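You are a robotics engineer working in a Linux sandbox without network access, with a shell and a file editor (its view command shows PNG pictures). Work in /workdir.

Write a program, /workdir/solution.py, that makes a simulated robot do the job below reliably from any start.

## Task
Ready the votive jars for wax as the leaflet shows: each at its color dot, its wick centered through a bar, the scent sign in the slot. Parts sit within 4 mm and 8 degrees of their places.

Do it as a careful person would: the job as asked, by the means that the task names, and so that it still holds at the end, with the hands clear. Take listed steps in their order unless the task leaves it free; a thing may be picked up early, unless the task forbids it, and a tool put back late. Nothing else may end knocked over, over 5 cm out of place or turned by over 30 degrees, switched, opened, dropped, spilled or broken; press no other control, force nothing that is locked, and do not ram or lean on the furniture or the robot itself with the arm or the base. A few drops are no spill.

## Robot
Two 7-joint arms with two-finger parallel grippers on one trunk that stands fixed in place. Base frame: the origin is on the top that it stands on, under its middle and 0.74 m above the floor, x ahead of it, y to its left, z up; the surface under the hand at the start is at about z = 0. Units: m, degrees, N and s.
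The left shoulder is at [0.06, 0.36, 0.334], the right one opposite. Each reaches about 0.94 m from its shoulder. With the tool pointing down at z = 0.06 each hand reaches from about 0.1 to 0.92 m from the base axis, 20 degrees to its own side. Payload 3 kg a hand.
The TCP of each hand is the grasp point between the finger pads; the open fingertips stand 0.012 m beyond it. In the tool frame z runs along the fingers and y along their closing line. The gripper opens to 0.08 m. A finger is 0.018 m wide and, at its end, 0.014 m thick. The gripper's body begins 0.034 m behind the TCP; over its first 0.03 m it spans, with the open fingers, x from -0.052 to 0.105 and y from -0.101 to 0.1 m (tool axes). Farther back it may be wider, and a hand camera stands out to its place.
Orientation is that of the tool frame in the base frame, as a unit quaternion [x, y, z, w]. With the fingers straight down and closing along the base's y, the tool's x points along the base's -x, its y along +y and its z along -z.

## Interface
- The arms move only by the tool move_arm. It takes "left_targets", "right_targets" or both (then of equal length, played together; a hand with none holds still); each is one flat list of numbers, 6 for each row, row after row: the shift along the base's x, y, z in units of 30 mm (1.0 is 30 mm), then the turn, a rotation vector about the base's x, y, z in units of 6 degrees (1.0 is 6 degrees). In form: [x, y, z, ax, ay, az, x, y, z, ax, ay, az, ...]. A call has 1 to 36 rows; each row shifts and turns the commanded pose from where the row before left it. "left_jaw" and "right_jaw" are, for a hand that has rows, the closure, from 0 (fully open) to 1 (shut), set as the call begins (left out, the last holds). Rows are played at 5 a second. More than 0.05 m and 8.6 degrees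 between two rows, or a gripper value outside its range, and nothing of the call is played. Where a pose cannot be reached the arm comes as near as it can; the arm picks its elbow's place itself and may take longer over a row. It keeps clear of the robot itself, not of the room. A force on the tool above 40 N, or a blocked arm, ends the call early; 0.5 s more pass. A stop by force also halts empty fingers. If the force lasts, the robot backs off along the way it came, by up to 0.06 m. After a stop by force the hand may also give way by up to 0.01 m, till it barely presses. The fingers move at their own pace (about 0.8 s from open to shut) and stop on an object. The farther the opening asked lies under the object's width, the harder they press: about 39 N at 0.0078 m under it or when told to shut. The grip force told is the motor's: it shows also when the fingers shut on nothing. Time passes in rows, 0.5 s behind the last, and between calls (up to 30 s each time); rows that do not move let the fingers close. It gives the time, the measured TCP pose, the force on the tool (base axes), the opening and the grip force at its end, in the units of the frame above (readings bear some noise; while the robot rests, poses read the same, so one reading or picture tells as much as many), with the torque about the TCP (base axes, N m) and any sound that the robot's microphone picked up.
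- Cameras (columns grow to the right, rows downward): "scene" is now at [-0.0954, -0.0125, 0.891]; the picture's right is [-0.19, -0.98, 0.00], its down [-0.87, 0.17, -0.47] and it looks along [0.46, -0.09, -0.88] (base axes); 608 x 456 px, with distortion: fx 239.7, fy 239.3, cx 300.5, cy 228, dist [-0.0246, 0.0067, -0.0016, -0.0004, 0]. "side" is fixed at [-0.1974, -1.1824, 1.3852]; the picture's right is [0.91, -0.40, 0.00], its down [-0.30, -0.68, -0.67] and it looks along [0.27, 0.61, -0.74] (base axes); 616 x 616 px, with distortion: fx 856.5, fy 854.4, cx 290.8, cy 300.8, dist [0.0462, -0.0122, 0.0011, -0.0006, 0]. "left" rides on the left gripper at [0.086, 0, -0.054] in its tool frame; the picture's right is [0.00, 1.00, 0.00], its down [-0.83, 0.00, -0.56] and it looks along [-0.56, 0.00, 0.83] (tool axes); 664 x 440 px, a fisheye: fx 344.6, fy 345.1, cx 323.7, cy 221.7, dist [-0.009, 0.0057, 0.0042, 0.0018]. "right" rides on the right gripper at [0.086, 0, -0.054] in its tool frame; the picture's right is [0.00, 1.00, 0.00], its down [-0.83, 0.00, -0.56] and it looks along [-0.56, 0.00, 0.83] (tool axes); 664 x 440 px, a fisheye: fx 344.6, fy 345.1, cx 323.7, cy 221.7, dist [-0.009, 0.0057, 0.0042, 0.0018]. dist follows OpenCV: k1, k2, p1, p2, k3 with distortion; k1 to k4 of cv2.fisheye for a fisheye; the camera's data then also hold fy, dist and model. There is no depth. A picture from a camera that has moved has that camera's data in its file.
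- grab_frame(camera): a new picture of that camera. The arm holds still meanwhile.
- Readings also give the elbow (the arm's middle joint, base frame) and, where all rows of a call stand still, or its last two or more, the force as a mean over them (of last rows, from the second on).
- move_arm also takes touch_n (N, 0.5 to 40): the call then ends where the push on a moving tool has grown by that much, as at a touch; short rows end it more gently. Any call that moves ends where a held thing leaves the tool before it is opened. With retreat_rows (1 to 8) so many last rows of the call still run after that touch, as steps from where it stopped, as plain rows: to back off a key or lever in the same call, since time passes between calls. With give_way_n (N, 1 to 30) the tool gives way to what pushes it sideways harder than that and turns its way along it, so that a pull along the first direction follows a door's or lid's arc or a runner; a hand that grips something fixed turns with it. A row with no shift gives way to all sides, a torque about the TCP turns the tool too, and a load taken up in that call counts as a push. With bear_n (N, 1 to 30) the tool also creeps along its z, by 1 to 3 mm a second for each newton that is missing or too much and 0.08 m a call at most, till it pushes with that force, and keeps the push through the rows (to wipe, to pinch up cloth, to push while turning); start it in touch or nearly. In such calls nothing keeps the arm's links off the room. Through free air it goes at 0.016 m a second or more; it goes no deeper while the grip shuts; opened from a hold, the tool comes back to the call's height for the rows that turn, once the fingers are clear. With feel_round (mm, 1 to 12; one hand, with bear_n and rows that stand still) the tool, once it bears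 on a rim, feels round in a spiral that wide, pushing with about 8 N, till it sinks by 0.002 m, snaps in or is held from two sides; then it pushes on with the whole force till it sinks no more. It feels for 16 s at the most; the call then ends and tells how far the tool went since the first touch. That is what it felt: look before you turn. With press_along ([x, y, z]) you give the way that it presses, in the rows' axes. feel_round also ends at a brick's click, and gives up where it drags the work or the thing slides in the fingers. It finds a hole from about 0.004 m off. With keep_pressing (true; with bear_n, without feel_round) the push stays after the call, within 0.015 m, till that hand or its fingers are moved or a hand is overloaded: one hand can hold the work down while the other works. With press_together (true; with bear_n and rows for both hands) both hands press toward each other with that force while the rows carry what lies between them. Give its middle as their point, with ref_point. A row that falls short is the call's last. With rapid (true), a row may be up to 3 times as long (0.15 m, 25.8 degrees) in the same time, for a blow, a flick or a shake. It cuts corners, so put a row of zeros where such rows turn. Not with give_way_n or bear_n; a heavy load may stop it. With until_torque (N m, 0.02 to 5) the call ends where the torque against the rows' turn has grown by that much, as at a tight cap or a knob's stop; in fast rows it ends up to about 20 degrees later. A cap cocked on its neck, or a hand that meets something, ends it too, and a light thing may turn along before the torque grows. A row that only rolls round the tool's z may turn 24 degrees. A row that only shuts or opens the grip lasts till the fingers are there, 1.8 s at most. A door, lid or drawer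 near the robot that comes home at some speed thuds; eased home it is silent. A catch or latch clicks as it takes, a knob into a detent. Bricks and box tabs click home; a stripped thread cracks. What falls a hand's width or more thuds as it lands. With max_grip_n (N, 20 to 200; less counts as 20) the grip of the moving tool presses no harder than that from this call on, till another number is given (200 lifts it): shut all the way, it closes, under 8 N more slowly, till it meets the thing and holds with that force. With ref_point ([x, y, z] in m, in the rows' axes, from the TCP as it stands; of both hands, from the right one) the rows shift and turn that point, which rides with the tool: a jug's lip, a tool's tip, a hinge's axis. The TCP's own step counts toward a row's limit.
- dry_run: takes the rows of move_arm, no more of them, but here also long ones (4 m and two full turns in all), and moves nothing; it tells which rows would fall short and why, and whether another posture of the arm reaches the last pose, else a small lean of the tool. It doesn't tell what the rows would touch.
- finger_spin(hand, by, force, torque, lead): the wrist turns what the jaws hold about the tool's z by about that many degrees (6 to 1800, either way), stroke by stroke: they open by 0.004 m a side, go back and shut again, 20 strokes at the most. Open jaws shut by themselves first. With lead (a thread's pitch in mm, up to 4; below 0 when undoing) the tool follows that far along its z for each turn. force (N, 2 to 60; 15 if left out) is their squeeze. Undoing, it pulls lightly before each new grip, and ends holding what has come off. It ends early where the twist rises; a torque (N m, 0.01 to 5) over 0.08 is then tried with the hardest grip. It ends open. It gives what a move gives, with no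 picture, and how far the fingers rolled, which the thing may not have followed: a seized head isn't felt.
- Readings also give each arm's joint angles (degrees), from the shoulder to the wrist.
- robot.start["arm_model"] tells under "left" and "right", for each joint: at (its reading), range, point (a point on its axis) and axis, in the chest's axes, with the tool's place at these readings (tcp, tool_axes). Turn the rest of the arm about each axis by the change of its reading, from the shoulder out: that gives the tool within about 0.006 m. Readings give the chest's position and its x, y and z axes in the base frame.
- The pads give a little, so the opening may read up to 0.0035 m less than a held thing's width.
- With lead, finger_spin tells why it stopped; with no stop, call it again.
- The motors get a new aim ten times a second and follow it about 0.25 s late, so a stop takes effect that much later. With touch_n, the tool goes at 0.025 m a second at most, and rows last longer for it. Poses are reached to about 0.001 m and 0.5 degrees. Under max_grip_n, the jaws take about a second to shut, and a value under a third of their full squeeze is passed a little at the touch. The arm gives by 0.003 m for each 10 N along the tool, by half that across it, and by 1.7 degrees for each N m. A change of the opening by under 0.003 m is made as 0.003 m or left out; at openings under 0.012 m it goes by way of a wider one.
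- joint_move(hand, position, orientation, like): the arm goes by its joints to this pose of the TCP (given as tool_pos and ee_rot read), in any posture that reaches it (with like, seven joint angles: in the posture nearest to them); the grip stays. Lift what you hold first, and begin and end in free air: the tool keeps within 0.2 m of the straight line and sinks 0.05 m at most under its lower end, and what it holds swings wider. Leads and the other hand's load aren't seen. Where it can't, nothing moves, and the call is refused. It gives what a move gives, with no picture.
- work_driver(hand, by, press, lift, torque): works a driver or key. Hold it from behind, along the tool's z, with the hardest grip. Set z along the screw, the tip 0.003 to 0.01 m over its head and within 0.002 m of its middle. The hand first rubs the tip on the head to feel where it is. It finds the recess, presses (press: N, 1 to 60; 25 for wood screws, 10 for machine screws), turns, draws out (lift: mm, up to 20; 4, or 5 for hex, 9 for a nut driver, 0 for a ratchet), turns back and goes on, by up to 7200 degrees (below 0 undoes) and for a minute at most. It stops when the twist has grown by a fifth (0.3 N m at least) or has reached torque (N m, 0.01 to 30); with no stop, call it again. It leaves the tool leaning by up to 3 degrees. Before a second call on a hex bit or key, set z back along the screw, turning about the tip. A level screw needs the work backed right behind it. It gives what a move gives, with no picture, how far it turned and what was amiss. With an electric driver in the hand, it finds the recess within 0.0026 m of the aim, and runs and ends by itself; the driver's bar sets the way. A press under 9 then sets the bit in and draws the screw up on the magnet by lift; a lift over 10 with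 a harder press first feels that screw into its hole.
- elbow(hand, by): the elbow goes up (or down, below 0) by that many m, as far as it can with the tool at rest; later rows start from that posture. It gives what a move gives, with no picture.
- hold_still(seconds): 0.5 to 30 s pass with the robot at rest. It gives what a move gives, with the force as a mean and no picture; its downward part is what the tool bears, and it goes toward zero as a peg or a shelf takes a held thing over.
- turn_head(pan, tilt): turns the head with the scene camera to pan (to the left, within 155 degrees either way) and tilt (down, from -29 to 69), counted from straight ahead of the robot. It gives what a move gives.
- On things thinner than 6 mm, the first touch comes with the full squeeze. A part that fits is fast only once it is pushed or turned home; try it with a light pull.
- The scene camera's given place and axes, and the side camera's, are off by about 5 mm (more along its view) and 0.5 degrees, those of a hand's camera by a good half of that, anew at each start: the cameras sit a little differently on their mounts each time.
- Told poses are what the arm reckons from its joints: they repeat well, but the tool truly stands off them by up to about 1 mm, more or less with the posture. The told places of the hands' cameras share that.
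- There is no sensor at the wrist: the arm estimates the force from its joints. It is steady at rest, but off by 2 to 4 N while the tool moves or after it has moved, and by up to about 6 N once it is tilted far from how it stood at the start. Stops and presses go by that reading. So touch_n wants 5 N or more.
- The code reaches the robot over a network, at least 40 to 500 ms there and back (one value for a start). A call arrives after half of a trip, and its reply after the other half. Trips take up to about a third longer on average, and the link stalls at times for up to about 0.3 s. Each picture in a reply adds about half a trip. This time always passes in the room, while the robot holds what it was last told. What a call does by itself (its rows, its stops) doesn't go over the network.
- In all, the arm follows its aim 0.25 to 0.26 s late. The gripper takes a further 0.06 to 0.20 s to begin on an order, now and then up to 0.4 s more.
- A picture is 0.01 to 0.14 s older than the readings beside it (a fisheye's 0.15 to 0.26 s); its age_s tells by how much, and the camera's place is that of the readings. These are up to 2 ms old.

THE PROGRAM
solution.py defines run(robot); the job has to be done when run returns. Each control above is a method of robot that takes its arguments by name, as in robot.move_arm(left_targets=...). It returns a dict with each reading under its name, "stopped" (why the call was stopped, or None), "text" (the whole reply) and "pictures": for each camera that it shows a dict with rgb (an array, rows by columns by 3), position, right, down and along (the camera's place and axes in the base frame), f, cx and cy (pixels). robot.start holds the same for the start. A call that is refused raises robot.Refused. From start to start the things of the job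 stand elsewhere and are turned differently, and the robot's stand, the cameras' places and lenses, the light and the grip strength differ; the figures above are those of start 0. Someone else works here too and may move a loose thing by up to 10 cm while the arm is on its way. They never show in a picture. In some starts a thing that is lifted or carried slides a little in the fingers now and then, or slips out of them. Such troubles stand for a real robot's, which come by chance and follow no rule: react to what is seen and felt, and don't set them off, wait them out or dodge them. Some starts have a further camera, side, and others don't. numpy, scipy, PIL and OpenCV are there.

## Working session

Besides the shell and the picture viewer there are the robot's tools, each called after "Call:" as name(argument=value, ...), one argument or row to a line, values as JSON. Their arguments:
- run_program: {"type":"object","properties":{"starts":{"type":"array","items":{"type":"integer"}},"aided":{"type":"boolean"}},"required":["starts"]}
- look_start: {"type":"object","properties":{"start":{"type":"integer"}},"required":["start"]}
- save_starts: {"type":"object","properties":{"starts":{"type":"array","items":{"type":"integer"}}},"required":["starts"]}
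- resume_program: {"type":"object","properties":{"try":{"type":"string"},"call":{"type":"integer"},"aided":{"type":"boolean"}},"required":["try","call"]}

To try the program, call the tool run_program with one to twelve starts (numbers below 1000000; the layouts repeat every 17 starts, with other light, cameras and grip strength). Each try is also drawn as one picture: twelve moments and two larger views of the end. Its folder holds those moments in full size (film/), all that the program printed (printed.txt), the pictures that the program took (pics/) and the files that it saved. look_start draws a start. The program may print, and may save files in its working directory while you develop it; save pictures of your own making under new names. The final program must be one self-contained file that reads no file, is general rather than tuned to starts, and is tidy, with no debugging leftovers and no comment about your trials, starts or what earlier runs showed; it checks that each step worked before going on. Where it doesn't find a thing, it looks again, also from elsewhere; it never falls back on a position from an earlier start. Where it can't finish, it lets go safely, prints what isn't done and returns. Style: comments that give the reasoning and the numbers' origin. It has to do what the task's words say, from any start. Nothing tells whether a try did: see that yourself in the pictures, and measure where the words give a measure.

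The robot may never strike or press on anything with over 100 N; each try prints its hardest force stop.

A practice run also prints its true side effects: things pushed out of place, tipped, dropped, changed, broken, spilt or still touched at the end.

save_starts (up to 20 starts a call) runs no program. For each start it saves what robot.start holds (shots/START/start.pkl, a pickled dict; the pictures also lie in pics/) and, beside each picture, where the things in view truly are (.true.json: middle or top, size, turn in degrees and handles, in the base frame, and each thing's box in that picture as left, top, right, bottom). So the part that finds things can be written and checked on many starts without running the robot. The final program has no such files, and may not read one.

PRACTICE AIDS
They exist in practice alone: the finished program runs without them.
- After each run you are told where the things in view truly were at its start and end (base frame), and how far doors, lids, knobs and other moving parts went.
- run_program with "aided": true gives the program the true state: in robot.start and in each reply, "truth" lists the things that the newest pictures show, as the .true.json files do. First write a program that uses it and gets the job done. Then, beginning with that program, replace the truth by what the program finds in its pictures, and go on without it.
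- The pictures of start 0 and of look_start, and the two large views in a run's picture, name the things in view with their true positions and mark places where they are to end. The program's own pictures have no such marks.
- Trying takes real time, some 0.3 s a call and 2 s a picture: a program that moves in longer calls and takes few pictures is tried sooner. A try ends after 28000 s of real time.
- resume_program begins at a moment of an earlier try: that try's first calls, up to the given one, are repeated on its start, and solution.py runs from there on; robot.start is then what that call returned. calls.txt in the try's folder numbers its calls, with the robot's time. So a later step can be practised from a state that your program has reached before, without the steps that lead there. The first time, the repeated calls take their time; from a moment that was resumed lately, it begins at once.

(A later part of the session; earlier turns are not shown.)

```bash
cd /workdir; ls; wc -l src/*.py dev/*.py; cat src/10_geometry.py src/20_robot_shape.py
```

```text
dev
pics
runs
shots
solution.py
src
start0
v
   168 src/10_geometry.py
   143 src/20_robot_shape.py
   219 src/30_shapes.py
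   368 src/40_vision.py
   239 src/50_arm.py
   180 src/60_bench.py
    22 dev/c1.py
    34 dev/e1.py
    29 dev/e2.py
    65 dev/e3.py
    47 dev/e4.py
    45 dev/e5.py
    10 dev/e6.py
     5 dev/logm.py
    13 dev/mont.py
    33 dev/off.py
    34 dev/s1.py
    21 dev/spy.py
     7 dev/t1.py
    41 dev/t2.py
    47 dev/t3.py
    18 dev/t4.py
    14 dev/t5.py
    24 dev/t6.py
    12 dev/t7.py
    13 dev/t8.py
    52 dev/vis0.py
    43 dev/xlib.py
  1946 total
import collections
import itertools
import math

import cv2
import numpy as np
from scipy.sparse.csgraph import dijkstra
from scipy.spatial.transform import Rotation


# ----------------------------------------------------------------------------
# Poses and solids. A pose is a 4 x 4 matrix; lengths are in m, angles in degrees.
# ----------------------------------------------------------------------------

def pose_of(position=(0, 0, 0), axes=np.eye(3)):
    pose = np.eye(4)
    pose[:3, :3], pose[:3, 3] = axes, position
    return pose


def shift(x=0.0, y=0.0, z=0.0):
    return pose_of((x, y, z))


def turn(axis, degrees):
    return pose_of(axes=Rotation.from_euler(axis, degrees, degrees=True).as_matrix())


def nudge(step):
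    """The pose for a shift (first three numbers) and a rotation vector in radians."""
    return pose_of(step[:3], cv2.Rodrigues(np.array(step[3:6], float))[0])


def inverse(pose):
    return np.linalg.inv(pose)


def apply(pose, points):
    """Points through one pose, or through each of a stack of poses."""
    points = np.asarray(points, float)
    if pose.ndim == 2:
        return points @ pose[:3, :3].T + pose[:3, 3]
    return points @ pose[:, :3, :3].transpose(0, 2, 1) + pose[:, None, :3, 3]


def norm(vectors):
    return np.linalg.norm(vectors, axis=-1)


def unit(vectors):
    return vectors / (norm(vectors)[..., None] + 1e-12)


def wrap(degrees, period=360):
    return (degrees + period / 2) % period - period / 2


def heading(vector):
    return math.degrees(math.atan2(vector[1], vector[0]))


def angle_between(a, b):
    return math.degrees(math.acos(np.clip(unit(a) @ unit(b), -1, 1)))


def apart(a, b):
    """Distance and angle between two poses."""
    cosine = (np.trace(a[:3, :3].T @ b[:3, :3]) - 1) / 2
    return norm(a[:3, 3] - b[:3, 3]), math.degrees(math.acos(np.clip(cosine, -1, 1)))


def ring(count):
    """Unit vectors round the z axis."""
    angles = np.arange(count) * 2 * np.pi / count
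    return np.stack([np.cos(angles), np.sin(angles), 0 * angles], 1)


class Solid:
    """A box, or with is_round a cylinder along z, grown all round by pad."""

    def __init__(self, pose, half, is_round=False, pad=0.0, samples=None):
        self.pose, self.half = pose, np.array(half, float)
        self.is_round, self.pad = is_round, pad
        self.radius = norm(self.half[1:] if is_round else self.half) + pad
        self.samples = self._edge_samples() if samples is None else samples

    def _edge_samples(self):
        # Convex bodies first meet with an edge or a corner, so edge points stand
        # for the whole. Walls and table need none: the hand's own edges meet them.
        if self.half.max() > 0.5:
            return np.zeros((0, 3))
        ticks = [np.linspace(-h, h, 1 + math.ceil(2 * h / 0.008)) for h in self.half]
        if self.is_round:
            rim = ring(max(1, round(2 * np.pi * self.half[0] / 0.008))) * self.half
            return np.vstack([rim + (0, 0, z) for z in (-self.half[2], self.half[2])]
                             + [[(0, 0, z) for z in ticks[2]]])
        grid = np.stack(np.meshgrid(*ticks), -1).reshape(-1, 3)
        return grid[(np.abs(grid) >= self.half - 1e-9).sum(1) >= 2]

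    def at(self, pose, pad=0.0):
        return Solid(pose @ self.pose, self.half, self.is_round, self.pad + pad, self.samples)

    def local_distance(self, points):
        if self.is_round:
            over = np.stack([np.hypot(points[..., 0], points[..., 1]) - self.half[0],
                             np.abs(points[..., 2]) - self.half[2]], -1)
        else:
            over = np.abs(points) - self.half
        return norm(np.maximum(over, 0)) + np.minimum(over.max(-1), 0) - self.pad

    def distance(self, points):
        """Signed distance of points from the surface."""
        return self.local_distance((points - self.pose[:3, 3]) @ self.pose[:3, :3])

    def blocks(self, eye, points):
        """Whether the solid lies on the line from the eye to each point."""
        start = (eye - self.pose[:3, 3]) @ self.pose[:3, :3]
        rays = (points - eye) @ self.pose[:3, :3] + 1e-12
        half = np.maximum(self.half + self.pad, 0)
        crossings = np.stack([(-half - start) / rays, (half - start) / rays])
        enter, leave = crossings.min(0).max(1), crossings.max(0).min(1)
        if self.is_round:
            square = (rays[:, :2] ** 2).sum(1)
            nearest = -rays[:, :2] @ start[:2] / square
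            chord = nearest ** 2 - (start[:2] @ start[:2] - half[0] ** 2) / square
            root = np.sqrt(np.maximum(chord, 0))
            enter, leave = np.maximum(enter, nearest - root), np.minimum(leave, nearest + root)
        return np.maximum(enter, 0) < np.minimum(leave, 1)


def box(xs, ys, zs, pad=0.0):
    low, high = np.sort([xs, ys, zs], axis=1).T
    return Solid(shift(*(low + high) / 2), (high - low) / 2, pad=pad)


def cylinder(radius, zs, pad=0.0):
    return Solid(shift(z=sum(zs) / 2), (radius, radius, abs(zs[1] - zs[0]) / 2), True, pad)


def capsule(start, end, radius):
    start, end = np.array(start, float), np.array(end, float)
    along = unit(end - start)
    across = unit(np.cross(along, np.eye(3)[np.argmin(np.abs(along))]))
    axes = np.stack([across, np.cross(along, across), along], 1)
    return Solid(pose_of((start + end) / 2, axes), (0, 0, norm(end - start) / 2), True, radius)


def placed(solids, pose, pad=0.0):
    return [solid.at(pose, pad) for solid in solids]


def clearance(poses, carried, obstacles, enough):
    """For each pose, the gap (told up to enough) between carried solids and obstacles."""
    gaps = np.full(len(poses), enough)
    for solid in carried:
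        frames = poses @ solid.pose
        for obstacle in obstacles:
            near = np.flatnonzero(obstacle.distance(frames[:, :3, 3]) - solid.radius < gaps)
            near = near[gaps[near] > -0.01]
            if not len(near):
                continue
            relative = inverse(obstacle.pose) @ frames[near]
            gap = obstacle.local_distance(apply(relative, solid.samples)).min(1) - solid.pad
            if len(obstacle.samples):
                theirs = (obstacle.samples - relative[:, None, :3, 3]) @ relative[:, :3, :3]
                gap = np.minimum(gap, solid.local_distance(theirs).min(1) - obstacle.pad)
            gaps[near] = np.minimum(gaps[near], gap)
    return gaps


# ----------------------------------------------------------------------------
# The robot's shape and reach
# ----------------------------------------------------------------------------

HANDS = ("left", "right")
FULL_OPENING = 0.08
FINGERTIP = 0.012                       # beyond the TCP
TOOL_DOWN = np.diag([-1.0, 1.0, -1.0])  # fingers down, closing along the base's y
# The hand camera's nominal mount: it looks 34 degrees off the fingers' direction.
CAMERA_MOUNT = shift(0.086, 0, -0.054) @ turn("y", -34.2) @ turn("z", 90)

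# Outlines within the given envelope of the gripper, as one hand's camera shows the other.
HAND_BODY = [
    box((-0.020, 0.020), (-0.094, 0.094), (-0.042, -0.034)),
    box((-0.025, 0.025), (-0.102, 0.102), (-0.062, -0.040)),
    box((-0.032, 0.032), (-0.102, 0.102), (-0.105, -0.060)),
    box((-0.053, -0.020), (-0.018, 0.018), (-0.090, -0.039)),   # block on its back
    box((0.070, 0.110), (-0.015, 0.015), (-0.088, -0.043)),     # camera
    box((0.030, 0.080), (-0.010, 0.010), (-0.100, -0.062)),     # camera bracket
    capsule((0, 0, -0.135), (0, 0, -0.240), 0.052),             # last link
]
FINGER = [box((-0.009, 0.009), (0, 0.014), (-0.006, FINGERTIP)),
          box((-0.010, 0.010), (0.002, 0.020), (-0.016, -0.006)),
          box((-0.0105, 0.0105), (0.006, 0.027), (-0.034, -0.016))]
# The head's post: its foot, the plate on that, and the pole that leans back.
HEAD_POST = [cylinder(0.05, (0, 0.09)), box((-0.10, 0.08), (-0.028, 0.028), (0.085, 0.115)),
             capsule((-0.01, 0, 0.1), (-0.165, 0, 0.85), 0.028)]


def fingers(opening):
    return [solid.at(turn("z", side) @ shift(y=opening / 2))
            for solid in FINGER for side in (0, 180)]


def tool_poses(states):
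    """Poses from rows of (x, y, z, yaw, pitch, roll).

    All angles zero is fingers down with the camera toward the robot. Pitch turns
    about the closing line; above zero it lifts the camera over the fingertips.
    """
    states = np.atleast_2d(states)
    poses = np.tile(np.eye(4), (len(states), 1, 1))
    angles = states[:, 3:] * (1, 1, -1)
    poses[:, :3, :3] = Rotation.from_euler("ZYX", angles, degrees=True).as_matrix() @ TOOL_DOWN
    poses[:, :3, 3] = states[:, :3]
    return poses


def states_of(poses):
    poses = poses.reshape(-1, 4, 4)
    angles = Rotation.from_matrix(poses[:, :3, :3] @ TOOL_DOWN).as_euler("ZYX", degrees=True)
    return np.hstack([poses[:, :3, 3], angles * (1, 1, -1)])


class ArmModel:
    """Where an arm's links are: as its joints read, or for a planned pose of the tool."""

    # From the joints' places in arm_model: shoulder to elbow, elbow to wrist, and
    # the last joint's offset from the wrist, beside and along the tool.
    UPPER, FORE, BESIDE, ALONG = 0.3266, 0.3928, 0.088, 0.207
    # The elbow's range leaves 0.213 to 0.719 m between shoulder and wrist.
    SPAN = (0.232, 0.695)

    def __init__(self, model, chest):
        self.model, self.chest = model, np.array(chest)
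        self.shoulder = self.chest + model["point"][1]
        # The last joint's range, as a turn of the tool against the arm's plane.
        sense = -np.array(model["axis"][6]) @ np.array(model["tool_axes"][2])
        low, high = np.sort(np.sign(sense) * np.array(model["range"][6]))
        self.twist_range = max(low + 12, -170), min(high - 12, 170)
        foot = shift(*self.shoulder[:2])
        self.pedestal = placed([cylinder(0.074, (0, 0.06)), cylinder(0.062, (0.06, 0.30)),
                                box((-0.155, 0.01), (-0.095, 0.095), (0, 0.10))], foot)
        # The shoulder turns with the arm; its x points the way that the arm reaches.
        self.shoulder_solids = [capsule((0, -0.065, 0), (0, 0.065, 0), 0.066),
                                capsule((0, -0.035, -0.07), (0, 0.035, -0.07), 0.062)]

    def links(self, angles):
        """Solids round the moving links at these joint readings, and the tool's pose."""
        pose, points, axes = shift(*self.chest), [], []
        for angle, at, point, axis in zip(angles, self.model["at"], self.model["point"],
                                          self.model["axis"]):
            points.append(apply(pose, point))
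            axes.append(pose[:3, :3] @ axis)
            spin = nudge(np.r_[0, 0, 0, np.radians(angle - at) * np.array(axis)])
            pose = pose @ shift(*point) @ spin @ shift(*-np.array(point))
        solids = [capsule(points[i] - 0.065 * axes[i], points[i] + 0.065 * axes[i], 0.064)
                  for i in (1, 3, 5)]
        solids += [capsule(points[1], points[2], 0.068), capsule(points[2], points[3], 0.068),
                   capsule(points[3], points[5], 0.075),
                   capsule(points[1] - (0, 0, 0.07), points[1], 0.09)]
        tool = pose @ pose_of(self.model["tcp"], np.array(self.model["tool_axes"]).T)
        return solids + placed(HAND_BODY + fingers(0.04), tool)

    def posture(self, poses):
        """The elbow-up posture that the arm prefers, for each of a stack of tool poses."""
        along = poses[:, :3, 2]
        joint = poses[:, :3, 3] - self.ALONG * along - self.shoulder
        fore = unit(joint * (1, 1, 0)) + (0, 0, -0.6)
        for _ in range(12):
            # The wrist's offset lies in the plane of the forearm and the tool.
            beside = unit(fore - along * (fore * along).sum(1, keepdims=True))
            wrist = joint - self.BESIDE * beside
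            span = norm(wrist)
            outward = unit(wrist * (1, 1, 0))
            cosine = (self.UPPER ** 2 + span ** 2 - self.FORE ** 2) / (2 * self.UPPER * span)
            rise = np.arcsin(wrist[:, 2] / span) + np.arccos(np.clip(cosine, -1, 1))
            elbow = self.UPPER * (outward * np.cos(rise)[:, None]
                                  + np.outer(np.sin(rise), (0, 0, 1)))
            # The forearm's own axis passes 12 degrees above the line from the elbow.
            slope = np.arctan2((wrist - elbow)[:, 2], ((wrist - elbow) * outward).sum(1)) - 0.212
            fore = outward * np.cos(slope)[:, None] + np.outer(np.sin(slope), (0, 0, 1))
        sideways = np.cross((0, 0, 1), outward)
        hinge = np.cross(beside, along)
        bend = np.degrees(np.arccos(np.clip((fore * along).sum(1), -1, 1)))
        roll = np.degrees(np.arccos(np.clip((hinge * sideways).sum(1), -1, 1)))
        twist = np.degrees(np.arctan2((beside * poses[:, :3, 1]).sum(1) * -1,
                                      (beside * poses[:, :3, 0]).sum(1) * -1))
        # Ease: 0 at a limit, 1 well inside all of them. A straight wrist is singular.
        ease = np.minimum.reduce([
            (span - self.SPAN[0]) / 0.05, (self.SPAN[1] - span) / 0.05, (bend - 18) / 15,
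            (135 - bend) / 20, (115 - roll) / 35, (norm(wrist[:, :2]) - 0.12) / 0.06,
            (twist - self.twist_range[0]) / 25, (self.twist_range[1] - twist) / 25])
        balls = [(wrist + side * hinge, 0.056) for side in (-0.06, 0, 0.06)]
        balls += [(wrist + (elbow - wrist) * share, 0.07) for share in (0.25, 0.5, 0.75)]
        balls += [(elbow + side * sideways, 0.066) for side in (-0.065, 0.065)]
        return dict(ease=np.minimum(ease, 1), twist=twist, outward=outward, sideways=sideways,
                    centres=np.stack([c for c, _ in balls], 1) + self.shoulder,
                    radii=np.array([r for _, r in balls]))

    def room(self, poses, obstacles, enough):
        """The ease of each pose, and the arm's gap from obstacles and its own pedestal."""
        posture = self.posture(poses)
        gaps = np.full(len(poses), enough)
        for obstacle in obstacles + self.pedestal:
            gaps = np.minimum(gaps, (obstacle.distance(posture["centres"])
                                     - posture["radii"]).min(1))
        frames = np.tile(shift(*self.shoulder), (len(poses), 1, 1))
        frames[:, :3, 0], frames[:, :3, 1] = posture["outward"], posture["sideways"]
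        own = clearance(inverse(frames) @ poses, HAND_BODY, self.shoulder_solids, enough)
        return posture["ease"], np.minimum(gaps, own)
```

```bash
cd /workdir; cat src/30_shapes.py
```

```text
# ----------------------------------------------------------------------------
# The things' shapes, measured from close pictures. Each has its origin under its middle.
# ----------------------------------------------------------------------------

COLOURS = ("amber", "green", "blue")
TRAY_TOP, RECESS_FLOOR, RECESS_SPACING = 0.022, 0.008, 0.100
DOT_X, SLOT_X, SLOT_FLOOR = -0.0413, 0.0583, 0.008     # from the recesses, away from the robot
JAR_RADIUS, JAR_HEIGHT, JAR_FLOOR = 0.027, 0.062, 0.006
WICK_HEIGHT, WICK_RADIUS, TAB_RADIUS = 0.090, 0.0016, 0.010
BAR_LENGTH, BAR_WIDTH, BAR_HEIGHT, BAR_NOTCH = 0.084, 0.018, 0.014, 0.004
SIGN_LENGTH, SIGN_THICKNESS, SIGN_HEIGHT, SIGN_IN_BLOCK = 0.080, 0.0045, 0.060, 0.008
UP = np.array([0.0, 0.0, 1.0])

# An outline is a stack of edge points, each with these six rows. An edge shows where just
# one of its two faces looks at the camera. The thing's colour is expected at INSET inside it.
POINT, TANGENT, FACE, OTHER_FACE, OUTWARD, INSET = range(6)


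def rectangle(xs, ys):
    return np.array([(xs[i], ys[j], 0) for i, j in ((0, 0), (1, 0), (1, 1), (0, 1))], float)


def border(corners, spacing):
    """Points along a counterclockwise polygon, with its direction and outward normal."""
    for start, end in zip(corners, np.roll(corners, -1, 0)):
        count, along = math.ceil(norm(end - start) / spacing), unit(end - start)
        for share in (np.arange(count) + 0.5) / count:
            yield start + share * (end - start), along, np.cross(along, UP)


def prism(corners, zs, spacing, inset):
    edges = [(point + z * UP, along, side, cap, side + cap, inset * UP)
             for point, along, side in border(corners, spacing)
             for z, cap in zip(zs, (-UP, UP))]
    sides = np.cross(unit(np.roll(corners, -1, 0) - corners), UP)
    count = int((zs[1] - zs[0]) / spacing)
    edges += [(corner + (zs[0] + (zs[1] - zs[0]) * (i + 0.5) / count) * UP, UP, before, after,
               before + after, inset * UP)
              for corner, before, after in zip(corners, np.roll(sides, 1, 0), sides)
              for i in range(count)]
    return np.array(edges)


def mark(corners, z, spacing, inset):
    """The border of a hole or a print in a face that looks up."""
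    return np.array([(point + z * UP, along, UP, 0 * UP, -side, inset * UP)
                     for point, along, side in border(corners, spacing)])


def moved(outline, pose):
    result = outline.copy()
    result[:, :INSET] = outline[:, :INSET] @ pose[:3, :3].T
    result[:, POINT] += pose[:3, 3]
    return result


# A way of lying on the table: the pose, the turn after which it looks the same (0: any),
# how many regrips it is from the usual way, and a point that then shows the thing's colour.
Rest = collections.namedtuple("Rest", "pose period steps spot", defaults=[0, None])
# A way of holding: the tool's pose in the thing's frame, the width held, and a cost.
Grip = collections.namedtuple("Grip", "pose width cost")
PAD = np.array([(x, 0, z) for x in np.linspace(-0.008, 0.008, 17)
                for z in np.linspace(-0.005, 0.011, 17)])


class Shape:
    """What room a kind of thing takes, what it looks like, and how it lies and is held.

    It is sought at patches of spot_colour that are at most spot_size across. Turned about
    its z by any multiple of symmetry (degrees), it is the same thing.
    """

    def __init__(self, name, colour, solids, outline, rests=(), spot_size=0.0, symmetry=360,
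                 spot_colour=None):
        self.name, self.colour, self.solids = name, colour, solids
        self.outline = np.concatenate(outline)
        self.middle = solids[0].pose[:3, 3]
        self.rests = [rest._replace(spot=apply(rest.pose, rest.spot or self.middle))
                      for rest in rests]
        self.spot_size, self.spot_colour = spot_size, spot_colour or colour
        self.is_round = symmetry < 90
        self.spins = np.array([turn("z", angle) for angle in range(0, 360, symmetry)])
        self.grips = []

    def add_grips(self, frame, width, cost, backs):
        """Grips that close along the frame's y, coming from all round it.

        The TCP stays back from the frame's origin by one of backs. A grip costs the more,
        the less the pads cover and the more it leans from the thing's upright.
        """
        grips = []
        for angle, back in itertools.product(range(-165, 181, 15), backs):
            pose = frame @ turn("y", angle) @ pose_of(axes=TOOL_DOWN) @ shift(z=-back)
            pad = apply(pose, PAD)
            cover = np.mean(np.min([solid.distance(pad) for solid in self.solids], 0) < 0)
            if cover and clearance(pose[None], HAND_BODY, self.solids, 0.01)[0] > 0.004:
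                grips.append((pose, cover, cost + (min(abs(angle), 90) / 60) ** 2))
        most = max(cover for _, cover, _ in grips)
        self.grips += [Grip(pose, width, price + 0.6 * (1 - cover / most))
                       for pose, cover, price in grips if cover > 0.22 * most]

    def nearest(self, pose, reference):
        """Of the poses that are the same thing, the one turned least from the reference."""
        relative = pose[:3, :3].T @ reference[:3, :3]
        angle = heading((relative[0, 0] + relative[1, 1], relative[1, 0] - relative[0, 1]))
        step = 360 / len(self.spins)
        return pose @ turn("z", angle if self.is_round else step * round(angle / step))

    def error(self, pose, goal):
        """Distance of the middle and angle between two poses of it."""
        return (norm(apply(pose, self.middle) - apply(goal, self.middle)),
                apart(pose, self.nearest(goal, pose))[1])

    def rest_of(self, pose):
        return min(self.rests, key=lambda rest: rest.steps * 1e-3 + (
            abs(pose[2, 2] - rest.pose[2, 2]) if self.is_round else
            norm(np.abs(pose[2, :2]) - np.abs(rest.pose[2, :2])) + abs(pose[2, 2] - rest.pose[2, 2])))


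def jar_shape(colour):
    # The glass looks grey toward its outline, so its colour is sought well inside.
    # Its rim is a lighter ring, whose two borders are edges without a change of colour.
    outline = [prism(ring(36) * JAR_RADIUS, (0, JAR_HEIGHT), 0.008, 0.008),
               mark(ring(36) * JAR_RADIUS, JAR_HEIGHT, 1, 0),
               mark(ring(36) * 0.024, JAR_HEIGHT, 1, 0)]
    rests = [Rest(np.eye(4), 0), Rest(shift(z=JAR_RADIUS) @ turn("y", 90), 360, 1),
             Rest(shift(z=JAR_HEIGHT) @ turn("y", 180), 0, 2)]
    jar = Shape(f"{colour} jar", colour, [cylinder(JAR_RADIUS, (0, JAR_HEIGHT))], outline,
                rests, 0.075, 15)
    jar.add_grips(shift(z=JAR_HEIGHT - 0.012), 2 * JAR_RADIUS, 0, [0])
    jar.add_grips(shift(z=0.012), 2 * JAR_RADIUS, 0.5, [0])
    return jar


def wick_shape():
    outline = [prism(ring(10) * WICK_RADIUS, (0.004, WICK_HEIGHT), 0.007, WICK_RADIUS),
               prism(ring(20) * TAB_RADIUS, (0, 0.001), 1, 0.003)]
    # Lying, it rests on its tab's rim and its tip.
    lean = math.degrees(math.asin((TAB_RADIUS - WICK_RADIUS) / WICK_HEIGHT))
    rests = [Rest(np.eye(4), 0, 0, (0, 0, 0)),
             Rest(shift(z=TAB_RADIUS) @ turn("y", 90 + lean), 360, 1)]
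    solids = [cylinder(WICK_RADIUS, (0, WICK_HEIGHT)), cylinder(TAB_RADIUS, (0, 0.001))]
    wick = Shape("wick", "pale", solids, outline, rests, 0.03, 15)
    wick.add_grips(shift(z=WICK_HEIGHT - 0.009), 2 * WICK_RADIUS, 0, [0])
    # Near its tab a lying wick is high enough off the table for the fingers' corners.
    wick.add_grips(shift(z=0.035), 2 * WICK_RADIUS, 1, [0.008, 0.0105, 0.013])
    return wick


def bar_shape():
    half, foot, notch = BAR_LENGTH / 2, 0.030, 0.0275
    profile = np.array([(-half, 0), (-foot, 0), (-notch, BAR_NOTCH), (notch, BAR_NOTCH),
                        (foot, 0), (half, 0), (half, BAR_HEIGHT), (-half, BAR_HEIGHT)])
    body = prism(np.pad(profile, ((0, 0), (0, 1))), (-BAR_WIDTH / 2, BAR_WIDTH / 2), 0.0045, 0.004)
    outline = [moved(body, turn("x", 90)), mark(ring(12) * 0.0025, BAR_HEIGHT, 1, 0.002)]
    rests = [Rest(np.eye(4), 180), Rest(shift(z=half) @ turn("y", 90), 360, 1),
             Rest(shift(z=BAR_WIDTH / 2) @ turn("x", 90), 360, 2),
             Rest(shift(z=BAR_HEIGHT) @ turn("x", 180), 180, 2)]
    ys = (-BAR_WIDTH / 2, BAR_WIDTH / 2)
    solids = [box((-half, half), ys, (BAR_NOTCH, BAR_HEIGHT))]
    solids += [box((side * foot, side * half), ys, (0, BAR_NOTCH)) for side in (-1, 1)]
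    bar = Shape("bar", "tan", solids, outline, rests, 0.045, 180)
    for x in (0, -0.015, 0.015, -0.03, 0.03):
        bar.add_grips(shift(x, 0, 0.009), BAR_WIDTH, 15 * abs(x), [0.004, 0.0085, 0.0115])
    for x, side in itertools.product((-0.034, 0.034), (-90, 90)):
        bar.add_grips(shift(x, 0, BAR_HEIGHT / 2) @ turn("x", side), BAR_HEIGHT, 1, [0.003, 0.008])
    return bar


def plain_box(name, colour, size, spacing, inset, rest, spot_size, symmetry=180):
    xs, ys, zs = (-size[0] / 2, size[0] / 2), (-size[1] / 2, size[1] / 2), (0, size[2])
    return Shape(name, colour, [box(xs, ys, zs)], [prism(rectangle(xs, ys), zs, spacing, inset)],
                 [rest], spot_size, symmetry)


def sign_shape():
    """Its print is on the face toward -y."""
    flat = Rest(shift(z=SIGN_THICKNESS / 2) @ turn("x", -90), 180, 2)
    sign = plain_box("sign", "dark", (SIGN_LENGTH, SIGN_THICKNESS, SIGN_HEIGHT), 0.004, 0.002,
                     flat, 0.08, 360)
    for x, side in itertools.product((0, -0.022, 0.022, -0.031, 0.031), (0, 180)):
        sign.add_grips(shift(x, 0, SIGN_HEIGHT) @ turn("z", side), SIGN_THICKNESS, 10 * abs(x),
                       [-0.003, 0.001, 0.004])
    return sign


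def tray_shape():
    xs, ys = (-0.0522, 0.0747), (-0.150, 0.150)
    body = prism(rectangle(xs, ys), (0, TRAY_TOP), 0.008, 0.004)
    # The foot's edge lies in the tray's own shadow; only the top's edges are sharp.
    outline = [body[body[:, OTHER_FACE, 2] > 0.5],
               mark(rectangle((SLOT_X - 0.00315, SLOT_X + 0.00315), (-0.041, 0.041)),
                    TRAY_TOP, 0.005, 0.003)]
    outline += [mark(ring(16) * 0.007 + (DOT_X, i * RECESS_SPACING, 0), TRAY_TOP, 1, 0.002)
                for i in (-1, 0, 1)]
    lugs = box((-0.011, 0.011), (-0.169, 0.169), (0, 0.005))
    return Shape("tray", "cream", [box(xs, ys, (0, TRAY_TOP)), lugs], outline,
                 [Rest(np.eye(4), 360, 0, (DOT_X, 0, TRAY_TOP))], 0.02, spot_colour="dot")


def leaflet_shape():
    """A board that leans back at 60 degrees from its origin, on a foot and a prop."""
    lean, xs, ys = turn("y", -60.2), (0, 0.305), (-0.21, 0.21)
    board = prism(rectangle(xs, ys), (-0.004, 0), 0.015, 0.004)
    solids = [box(xs, ys, (-0.05, 0)).at(lean), box((0.002, 0.195), ys, (0, 0.006)),
              box((0.1, 0.195), ys, (0, 0.17))]
    return Shape("leaflet", "cream", solids, [moved(board[board[:, OTHER_FACE, 2] > 0.5], lean)])


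JARS = {colour: jar_shape(colour) for colour in COLOURS}
WICK, BAR, SIGN = wick_shape(), bar_shape(), sign_shape()
TRAY, LEAFLET = tray_shape(), leaflet_shape()
BLOCK = plain_box("sign block", "tan", (0.094, 0.032, 0.026), 0.005, 0.004,
                  Rest(np.eye(4), 180), 0.06)
WAX_BOX = plain_box("wax box", "tan", (0.16, 0.10, 0.14), 0.012, 0.006, Rest(np.eye(4), 180), 0.2)
TIN = Shape("oil tin", "olive", [cylinder(0.035, (0, 0.11))],
            [prism(ring(24) * 0.035, (0, 0.11), 0.01, 0.006)], [Rest(np.eye(4), 0)], 0.1)
```

```bash
cd /workdir; cat src/40_vision.py
```

```text
# ----------------------------------------------------------------------------
# Seeing. A thing is first sought by its colour, then its outline is fitted to edges.
# ----------------------------------------------------------------------------

def camera_pose(picture):
    left, _, right = np.linalg.svd(np.array([picture[k] for k in ("right", "down", "along")]).T)
    return pose_of(picture["position"], left @ right)


def ramp(values, low, high):
    return np.clip((values - low) / (high - low), 0, 1)


def colour_maps(image):
    """How much each pixel looks like each material, in a picture where the tray is white.

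    Hues are shares of the brightness, so shade changes little. Measured (red, yellow):
    table (0.10, 0.05), bars (0.07, 0.09), amber (0.20, 0.18), green (-0.26, 0.19),
    blue (-0.10, -0.28); the table has a third of the tray's brightness.
    """
    total = image.sum(2) + 0.05
    red, yellow = (image[..., 0] - image[..., 1]) / total, (image[..., 1] - image[..., 2]) / total
    warm, bright = red + yellow, total / 3
    maps = {"amber": ramp(warm, 0.22, 0.30) * ramp(yellow, 0.09, 0.13) * ramp(red, 0.11, 0.15),
            "green": ramp(-red, 0.04, 0.10) * ramp(yellow, 0.0, 0.05) * ramp(-warm, -0.14, -0.08),
            "blue": ramp(-yellow, 0.05, 0.13) * ramp(-warm, 0.10, 0.18),
            "tan": (ramp(yellow - 0.6 * red, 0.012, 0.04) * ramp(red, 0.02, 0.045)
                    * ramp(-red, -0.17, -0.13) * ramp(bright, 0.2, 0.35)),
            "cream": ramp(-np.hypot(red, yellow), -0.10, -0.06) * ramp(bright, 0.48, 0.62),
            "dark": (ramp(-np.hypot(red + 0.015, yellow + 0.025), -0.09, -0.05)
                     * ramp(-bright, -0.46, -0.36)),
            "olive": ramp(-red, 0.01, 0.04) * ramp(yellow, 0.11, 0.16) * ramp(warm, 0.03, 0.08)}
    # A thin wick is told from the table's sheen by being lighter than what lies round it.
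    around = cv2.medianBlur(np.clip(image[..., 2] * 160, 0, 255).astype(np.uint8), 61) / 160
    maps["pale"] = (ramp(-np.hypot(red, yellow), -0.14, -0.09)
                    * ramp(image[..., 2] - np.minimum(around, 0.45), 0.08, 0.2))
    maps["dot"] = np.maximum.reduce([maps[colour] for colour in COLOURS])
    return {name: values.astype(np.float32) for name, values in maps.items()}


def sample(image, pixels):
    flat = np.asarray(pixels, np.float32).reshape(-1, 2)
    rows = np.pad(flat, ((0, -len(flat) % 256 or 256), (0, 0))).reshape(-1, 256, 2)
    values = cv2.remap(image, rows, None, cv2.INTER_LINEAR, borderMode=cv2.BORDER_REPLICATE)
    return values.reshape(-1, *image.shape[2:])[:len(flat)].reshape(pixels.shape[:-1]
                                                                    + image.shape[2:])


def silhouette(outline, eyes):
    """Which edge points show from which eye, and their outward directions across the view."""
    rays = outline[:, POINT] - eyes[:, None]
    facing = [(rays * outline[:, face]).sum(2) < 0 for face in (FACE, OTHER_FACE)]
    eye, edge = np.nonzero(facing[0] != facing[1])
    outward = unit(np.cross(outline[edge, TANGENT], rays[eye, edge]))
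    return eye, edge, outward * np.sign((outward * outline[edge, OUTWARD]).sum(1))[:, None]


class Camera:
    """What is learnt about a hand's camera during the job."""

    def __init__(self):
        self.mount_error = np.eye(4)    # from the told pose to the true one
        self.white = None               # the tray's colour in its pictures


class View:
    """One fisheye picture, with the robot's solids as they stood when it was taken."""

    def __init__(self, picture, camera, screens):
        self.picture, self.camera, self.screens = picture, camera, screens
        self.told = camera_pose(picture)
        self.focal = np.array([picture["f"], picture["fy"]])
        self.centre = np.array([picture["cx"], picture["cy"]])
        self.size = np.array(picture["rgb"].shape[1::-1])
        # The lens as a table from the angle off the axis to the radius in the picture.
        self.angles = np.linspace(0, 1.4, 700)
        self.radii = self.angles * np.polyval([*picture["dist"][::-1], 1], self.angles ** 2)
        self.grid = np.stack(np.meshgrid(*[np.arange(0, n, 4) for n in self.size]), -1)
        self.free = ~self.covered(screens)
        rgb = picture["rgb"].astype(np.float32)
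        if camera.white is None:
            camera.white = self._tray_colour(rgb)
        self.image = cv2.GaussianBlur(rgb / camera.white, (0, 0), 0.7)
        self.maps = colour_maps(self.image)

    def _tray_colour(self, rgb):
        """Tray and leaflet are the lightest things on the table."""
        points = self.on_level(self.grid, 0)
        colours = rgb[::4, ::4][self.free & within_table(points) & (np.abs(points[..., 1]) < 0.45)]
        lightness = colours.min(1)
        return np.median(colours[lightness > 0.9 * np.percentile(lightness, 96)], 0)

    @property
    def pose(self):
        return self.told @ self.camera.mount_error

    def to_pixels(self, local):
        side = np.hypot(local[..., 0], local[..., 1]) + 1e-12
        radius = np.interp(np.arctan2(side, local[..., 2]), self.angles, self.radii)
        return self.centre + self.focal * local[..., :2] * (radius / side)[..., None]

    def to_rays(self, pixels):
        offsets = (pixels - self.centre) / self.focal
        angle = np.interp(norm(offsets), self.radii, self.angles)[..., None]
        return np.concatenate([unit(offsets) * np.sin(angle), np.cos(angle)], -1)

    def project(self, points):
        return self.to_pixels(apply(inverse(self.pose), points))

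    def on_level(self, pixels, z):
        pose = self.pose
        rays = self.to_rays(pixels) @ pose[:3, :3].T
        return pose[:3, 3] + rays * ((z - pose[2, 3]) / np.minimum(rays[..., 2:], -1e-3))

    def inside(self, pixels, margin=4):
        # The picture's corners lie outside the lens's circle.
        return (((pixels > margin) & (pixels < self.size - 1 - margin)).all(-1)
                & (norm((pixels - self.centre) / self.focal) < 1.08))

    def shows(self, pixels, free):
        return self.inside(pixels) & (sample(free.astype(np.float32), pixels / 4) > 0.9)

    def grown(self, colour, radius):
        if (colour, radius) not in self.maps:
            disc = cv2.getStructuringElement(cv2.MORPH_ELLIPSE, (2 * radius + 1,) * 2)
            self.maps[colour, radius] = cv2.dilate(self.maps[colour], disc)
        return self.maps[colour, radius]

    def hidden(self, points, solids):
        eye, result = self.pose[:3, 3], np.zeros(len(points), bool)
        centres = np.reshape([solid.pose[:3, 3] for solid in solids], (-1, 3)) - eye
        aside = norm(centres) ** 2 - (unit(points - eye) @ centres.T).max(0, initial=0) ** 2
        for solid, square in zip(solids, aside):
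            if square < (solid.radius + abs(solid.pad)) ** 2:
                result |= solid.blocks(eye, points)
        return result

    def covered(self, solids):
        """Every fourth pixel: whether one of the solids stands before the table there."""
        points = self.on_level(self.grid, 0).reshape(-1, 3)
        return self.hidden(points, solids).reshape(self.grid.shape[:2])

    def colour_match(self, shape, poses, free, slack):
        """For each pose, the summed step of colour across the outline, and the points seen.

        With slack, the outline may be off by about that much.
        """
        outline = shape.outline[shape.outline[:, INSET, 2] > 0][::2]
        relative = inverse(self.pose) @ poses
        eyes = -np.einsum("nji,nj->ni", relative[:, :3, :3], relative[:, :3, 3])
        which, edge, outward = silhouette(outline, eyes)
        points = np.einsum("nij,nj->ni", relative[which, :3, :3], outline[edge, POINT])
        points += relative[which, :3, 3]
        outward = np.einsum("nij,nj->ni", relative[which, :3, :3], outward)
        inner = self.to_pixels(points - outward * outline[edge, INSET, 2:])
        outer = self.to_pixels(points + outward * (0.002 + slack))
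        grow = round(self.focal[0] * slack / np.median(norm(relative[:, :3, 3])))
        seen = self.shows(outer, free)
        step = (sample(self.grown(shape.colour, grow), inner)
                - sample(self.maps[shape.colour], outer)) * seen
        return np.bincount(which, step, len(poses)), np.bincount(which, seen, len(poses))

    def find_edges(self, shape, pose, reach, solids):
        """Seeks the picture's edge within reach (pixels) of each visible point of the outline."""
        relative = inverse(self.pose) @ pose
        _, edge, outward = silhouette(shape.outline, inverse(relative)[None, :3, 3])
        outline = shape.outline[edge]
        pixels = self.to_pixels(apply(relative, outline[:, POINT]))
        own = placed(shape.solids, pose, -0.0006)
        seen = self.inside(pixels) & ~self.hidden(apply(pose, outline[:, POINT]),
                                                  self.screens + solids + own)
        outline, outward, pixels = outline[seen], outward[seen], pixels[seen]
        across = unit(self.to_pixels(apply(relative, outline[:, POINT] + 1e-4 * outward)) - pixels)
        offsets = np.arange(-reach - 3, reach + 3.1, 0.5)
        line = pixels[:, None] + offsets[:, None] * across[:, None]
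        sideways = across[:, None, ::-1] * (1.2, -1.2)
        profile = sum(sample(self.image, line + i * sideways) for i in (-1, 0, 1)) / 3
        likeness = sample(self.maps[shape.colour], line)
        # Slope and colour step at each offset within reach, and one more on either side.
        slope = norm(profile[:, 7:-3] - profile[:, 3:-7])
        inner = np.maximum.reduce([likeness[:, i:i - 10] for i in (0, 2, 4)])
        step = (inner - likeness[:, 10:])[:, 1:-1]
        before, here, after = slope[:, :-2], slope[:, 1:-1], slope[:, 2:]
        offsets = offsets[6:-6]
        # The grain of the pictures makes slopes up to about 0.03.
        merit = ((here >= before) & (here > after) & (here > 0.03)) * here / (here + 0.06)
        merit = merit * np.clip(0.5 + step * (outline[:, INSET, 2:] > 0), 0.05, None)
        best = (merit * np.exp(-(offsets / reach) ** 2)).argmax(1)
        pick = np.arange(len(best)), best
        offset = offsets[best] + 0.25 * (before - after)[pick] / np.minimum(
            (before - 2 * here + after)[pick], -1e-9).clip(None, -1e-9)
        found = merit[pick] > 0.05
        rays = self.to_rays(pixels + offset[:, None] * across)
        normals = unit(np.cross(outline[:, TANGENT] @ relative[:3, :3].T, rays))
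        inner, outer = [sample(self.maps[shape.colour], self.to_pixels(apply(
            relative, outline[:, POINT] + outward * by))) for by in (-outline[:, INSET, 2:], 0.003)]
        return Edges(outline[found, POINT], normals[found], offset[found], len(outline),
                     (inner - outer)[outline[:, INSET, 2] > 0])


# Points of a shape, the planes through the camera in which the picture shows them, how far
# (pixels) from where they were expected, how many were sought, and the steps of colour there.
Edges = collections.namedtuple("Edges", "points normals offsets sought steps")
# A fitted pose, the share of its visible outline that lies on edges, the mean step of
# colour across it, and how many points of it were visible.
Fit = collections.namedtuple("Fit", "pose sharp colour points")


def within_table(points):
    """The part of the table that the arms can work on."""
    return (points[..., 0] > -0.03) & (points[..., 0] < 0.72) & (np.abs(points[..., 1]) < 0.85)


def fit_outline(shape, pose, views, solids, slack, frame=None, reaches=(5, 3, 2, 2), camera=None):
    """Least squares of the outline against the views' edges.

    slack holds what is expected of the pose's error: three shifts (m) and three turns
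    (degrees) in the given frame. With camera, that camera's mount is fitted too.
    """
    frame = shift(*apply(pose, shape.middle)) if frame is None else frame
    # The mount is told to about 4 mm and half a degree.
    spread = np.r_[slack[:3], np.radians(slack[3:]), [0.004] * 3, np.radians([0.5] * 3)]
    count = 12 if camera else 6
    total = np.zeros(12)
    if camera:
        total[6:] = np.r_[camera.mount_error[:3, 3],
                          Rotation.from_matrix(camera.mount_error[:3, :3]).as_rotvec()]
    for reach in reaches:
        found = [view.find_edges(shape, pose, reach, solids) for view in views]
        for _ in range(3):
            matrix, vector = np.diag(spread ** -2.0), -total / spread ** 2
            for view, edges in zip(views, found):
                local = apply(inverse(view.pose) @ pose, edges.points)
                normals = edges.normals * (view.focal[0] / norm(local))[:, None]
                misses = (normals * local).sum(1)
                to_frame = inverse(frame) @ view.pose
                turned = normals @ to_frame[:3, :3].T
                slopes = np.hstack([turned, np.cross(apply(to_frame, local), turned),
                                    -normals, -np.cross(local, normals)])
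                slopes[:, 6:] *= view.camera is camera
                # Neighbouring edge points err together, so each counts as good to a pixel.
                weights = 1 / (1 + (misses / (0.3 * reach)) ** 2)
                matrix += slopes.T @ (slopes * weights[:, None])
                vector -= slopes.T @ (misses * weights)
            step = np.linalg.solve(matrix[:count, :count], vector[:count])
            total[:count] += step
            pose = frame @ nudge(step) @ inverse(frame) @ pose
            if camera:
                camera.mount_error = nudge(total[6:])
    return rate(shape, pose, views, solids)


def rate(shape, pose, views, solids):
    found = [view.find_edges(shape, pose, 2, solids) for view in views]
    sought = sum(edges.sought for edges in found)
    sharp = sum((np.abs(edges.offsets) < 1.2).sum() for edges in found) / max(sought, 1)
    steps = np.concatenate([edges.steps for edges in found])
    return Fit(pose, sharp, steps.sum() / max(len(steps), 1), sought)


def colour_scores(shape, poses, views, masks, slack):
    steps, counts = np.hstack([
        np.sum([view.colour_match(shape, part, mask, slack) for view, mask in zip(views, masks)], 0)
        for part in np.array_split(poses, 1 + len(poses) // 3000)])
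    # A pose that shows little should not win by a few lucky points.
    return steps / (counts + 8)


def climb(shape, poses, views, masks, slack, frame=None, crowd=150):
    """The best match in colour near the given poses, by ever closer random trials."""
    random = np.random.default_rng(0)
    for scale in (1, 0.6, 0.35, 0.2, 0.1):
        trials = poses[random.integers(len(poses), size=crowd)]
        steps = random.normal(size=(crowd, 6)) * slack * scale
        nudges = np.tile(np.eye(4), (crowd, 1, 1))
        nudges[:, :3, :3] = Rotation.from_rotvec(steps[:, 3:], degrees=True).as_matrix()
        nudges[:, :3, 3] = steps[:, :3]
        about = shift(*apply(poses[0], shape.middle)) if frame is None else frame
        trials = np.concatenate([poses, about @ nudges @ inverse(about) @ trials])
        scores = colour_scores(shape, trials, views, masks, min(0.006, max(slack[:3]) * scale / 2))
        poses = trials[np.argsort(-scores)[:6]]
    return poses[0]


def open_parts(views, solids):
    """For each view, the pixels that neither the robot nor these solids cover."""
    return [view.free & ~view.covered(placed(solids, np.eye(4), 0.002)) for view in views]


def evidence(fit):
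    """Grows with the length of outline explained; an outline laid at random gets about 0."""
    return fit.points * (fit.sharp + fit.colour / 2 - 0.5)


def is_sure(fit):
    return fit.points >= 15 and fit.sharp > 0.5 and fit.colour > 0.2


def follow(shape, pose, views, solids, slack, frame=None):
    """Fits a shape that is expected near a pose."""
    slack = np.array(slack, float)
    starts = pose, climb(shape, pose[None], views, open_parts(views, solids), slack, frame)
    return max((fit_outline(shape, start, views, solids, slack, frame, (8, 5, 3, 2))
                for start in starts), key=evidence)


def flat_slack(shape, pose, shift_by, turn_by):
    """The slack of a thing that lies on a level top, whose height the arm tells to 1 mm."""
    stands = shape.is_round and abs(pose[2, 2]) > 0.9
    return np.array([shift_by, shift_by, 0.0007, 0.1, 0.1, 0.01 if stands else turn_by])


def candidates_at_rest(shape, rest, views, masks, level, area):
    """Poses of a shape in one of its rests, wherever the views show its colour."""
    spot, places = rest.spot + level * UP, []
    for view, mask in zip(views, masks):
        width = 1 + round(view.focal[0] * shape.spot_size / (view.pose[2, 3] - spot[2]))
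        patches = cv2.morphologyEx(view.maps[shape.spot_colour], cv2.MORPH_TOPHAT,
                                   np.ones((width, width)))
        pixels = np.argwhere(patches > 0.5)[:, ::-1]
        places.append(view.on_level(pixels[mask[pixels[:, 1] // 4, pixels[:, 0] // 4]], spot[2]))
    places, cell = np.vstack(places), max(0.005, shape.spot_size / 10)
    places = np.unique((places[area(places), :2] / cell).round(), axis=0) * cell
    places, votes = np.c_[places, np.full(len(places), spot[2])], 0
    # Most of the views that show a place have to show the colour there.
    for view, mask in zip(views, masks):
        pixels = view.project(places)
        votes += view.shows(pixels, mask) * (sample(view.grown(shape.spot_colour, 4), pixels) - 0.5)
    spun = np.array([turn("z", yaw) @ shift(-spot[0], -spot[1], level) @ rest.pose
                     for yaw in range(0, rest.period or 1, 15)])
    poses = np.repeat(spun[None], (votes > 0).sum(), 0)
    poses[:, :, :2, 3] += places[votes > 0, None, :2]
    return poses.reshape(-1, 4, 4)


def search(shape, views, solids, level=0.0, area=within_table, tries=3):
    """Fits of a shape at rest on a level top, apart from the known solids, best first."""
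    masks, found = open_parts(views, solids), []
    groups = [candidates_at_rest(shape, rest, views, masks, level, area) for rest in shape.rests]
    poses = np.concatenate(groups)
    if not len(poses):
        return []
    rests = np.repeat(np.arange(len(groups)), [len(group) for group in groups])
    middles = apply(poses, shape.middle[None])[:, 0]
    scores = colour_scores(shape, poses, views, masks, max(0.004, shape.spot_size / 20))
    for _ in range(tries):
        if scores.max() < 0.2:
            break
        place, trials = middles[scores.argmax()], []
        # Each way of lying there is tried, and each also turned end for end.
        for index, rest in enumerate(shape.rests):
            near = np.where((norm(middles - place) < 0.05) & (rests == index), scores, -1)
            best = [poses[i] for i in np.argsort(-near)[:12] if near[i] > 0.7 * scores.max()]
            for pose in best[:1] + [pose for pose in best if apart(pose, best[0])[1] > 60][:1]:
                slack = flat_slack(shape, pose, max(0.004, shape.spot_size / 15), 8)
                pose = climb(shape, pose[None], views, masks, slack, crowd=60)
                fit = fit_outline(shape, pose, views, solids, slack)
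                trials.append((evidence(fit) * (0.85 if rest.steps else 1), fit))
        merit, fit = max(trials, key=lambda trial: trial[0])
        scores[norm(middles - place) < 0.02] = -1
        if is_sure(fit):
            found.append((merit, fit))
            solids = solids + placed(shape.solids, fit.pose)
            for solid in solids[-len(shape.solids):]:
                scores[solid.distance(middles) < 0.012] = -1
    return [fit for _, fit in sorted(found, key=lambda entry: -entry[0])]
```

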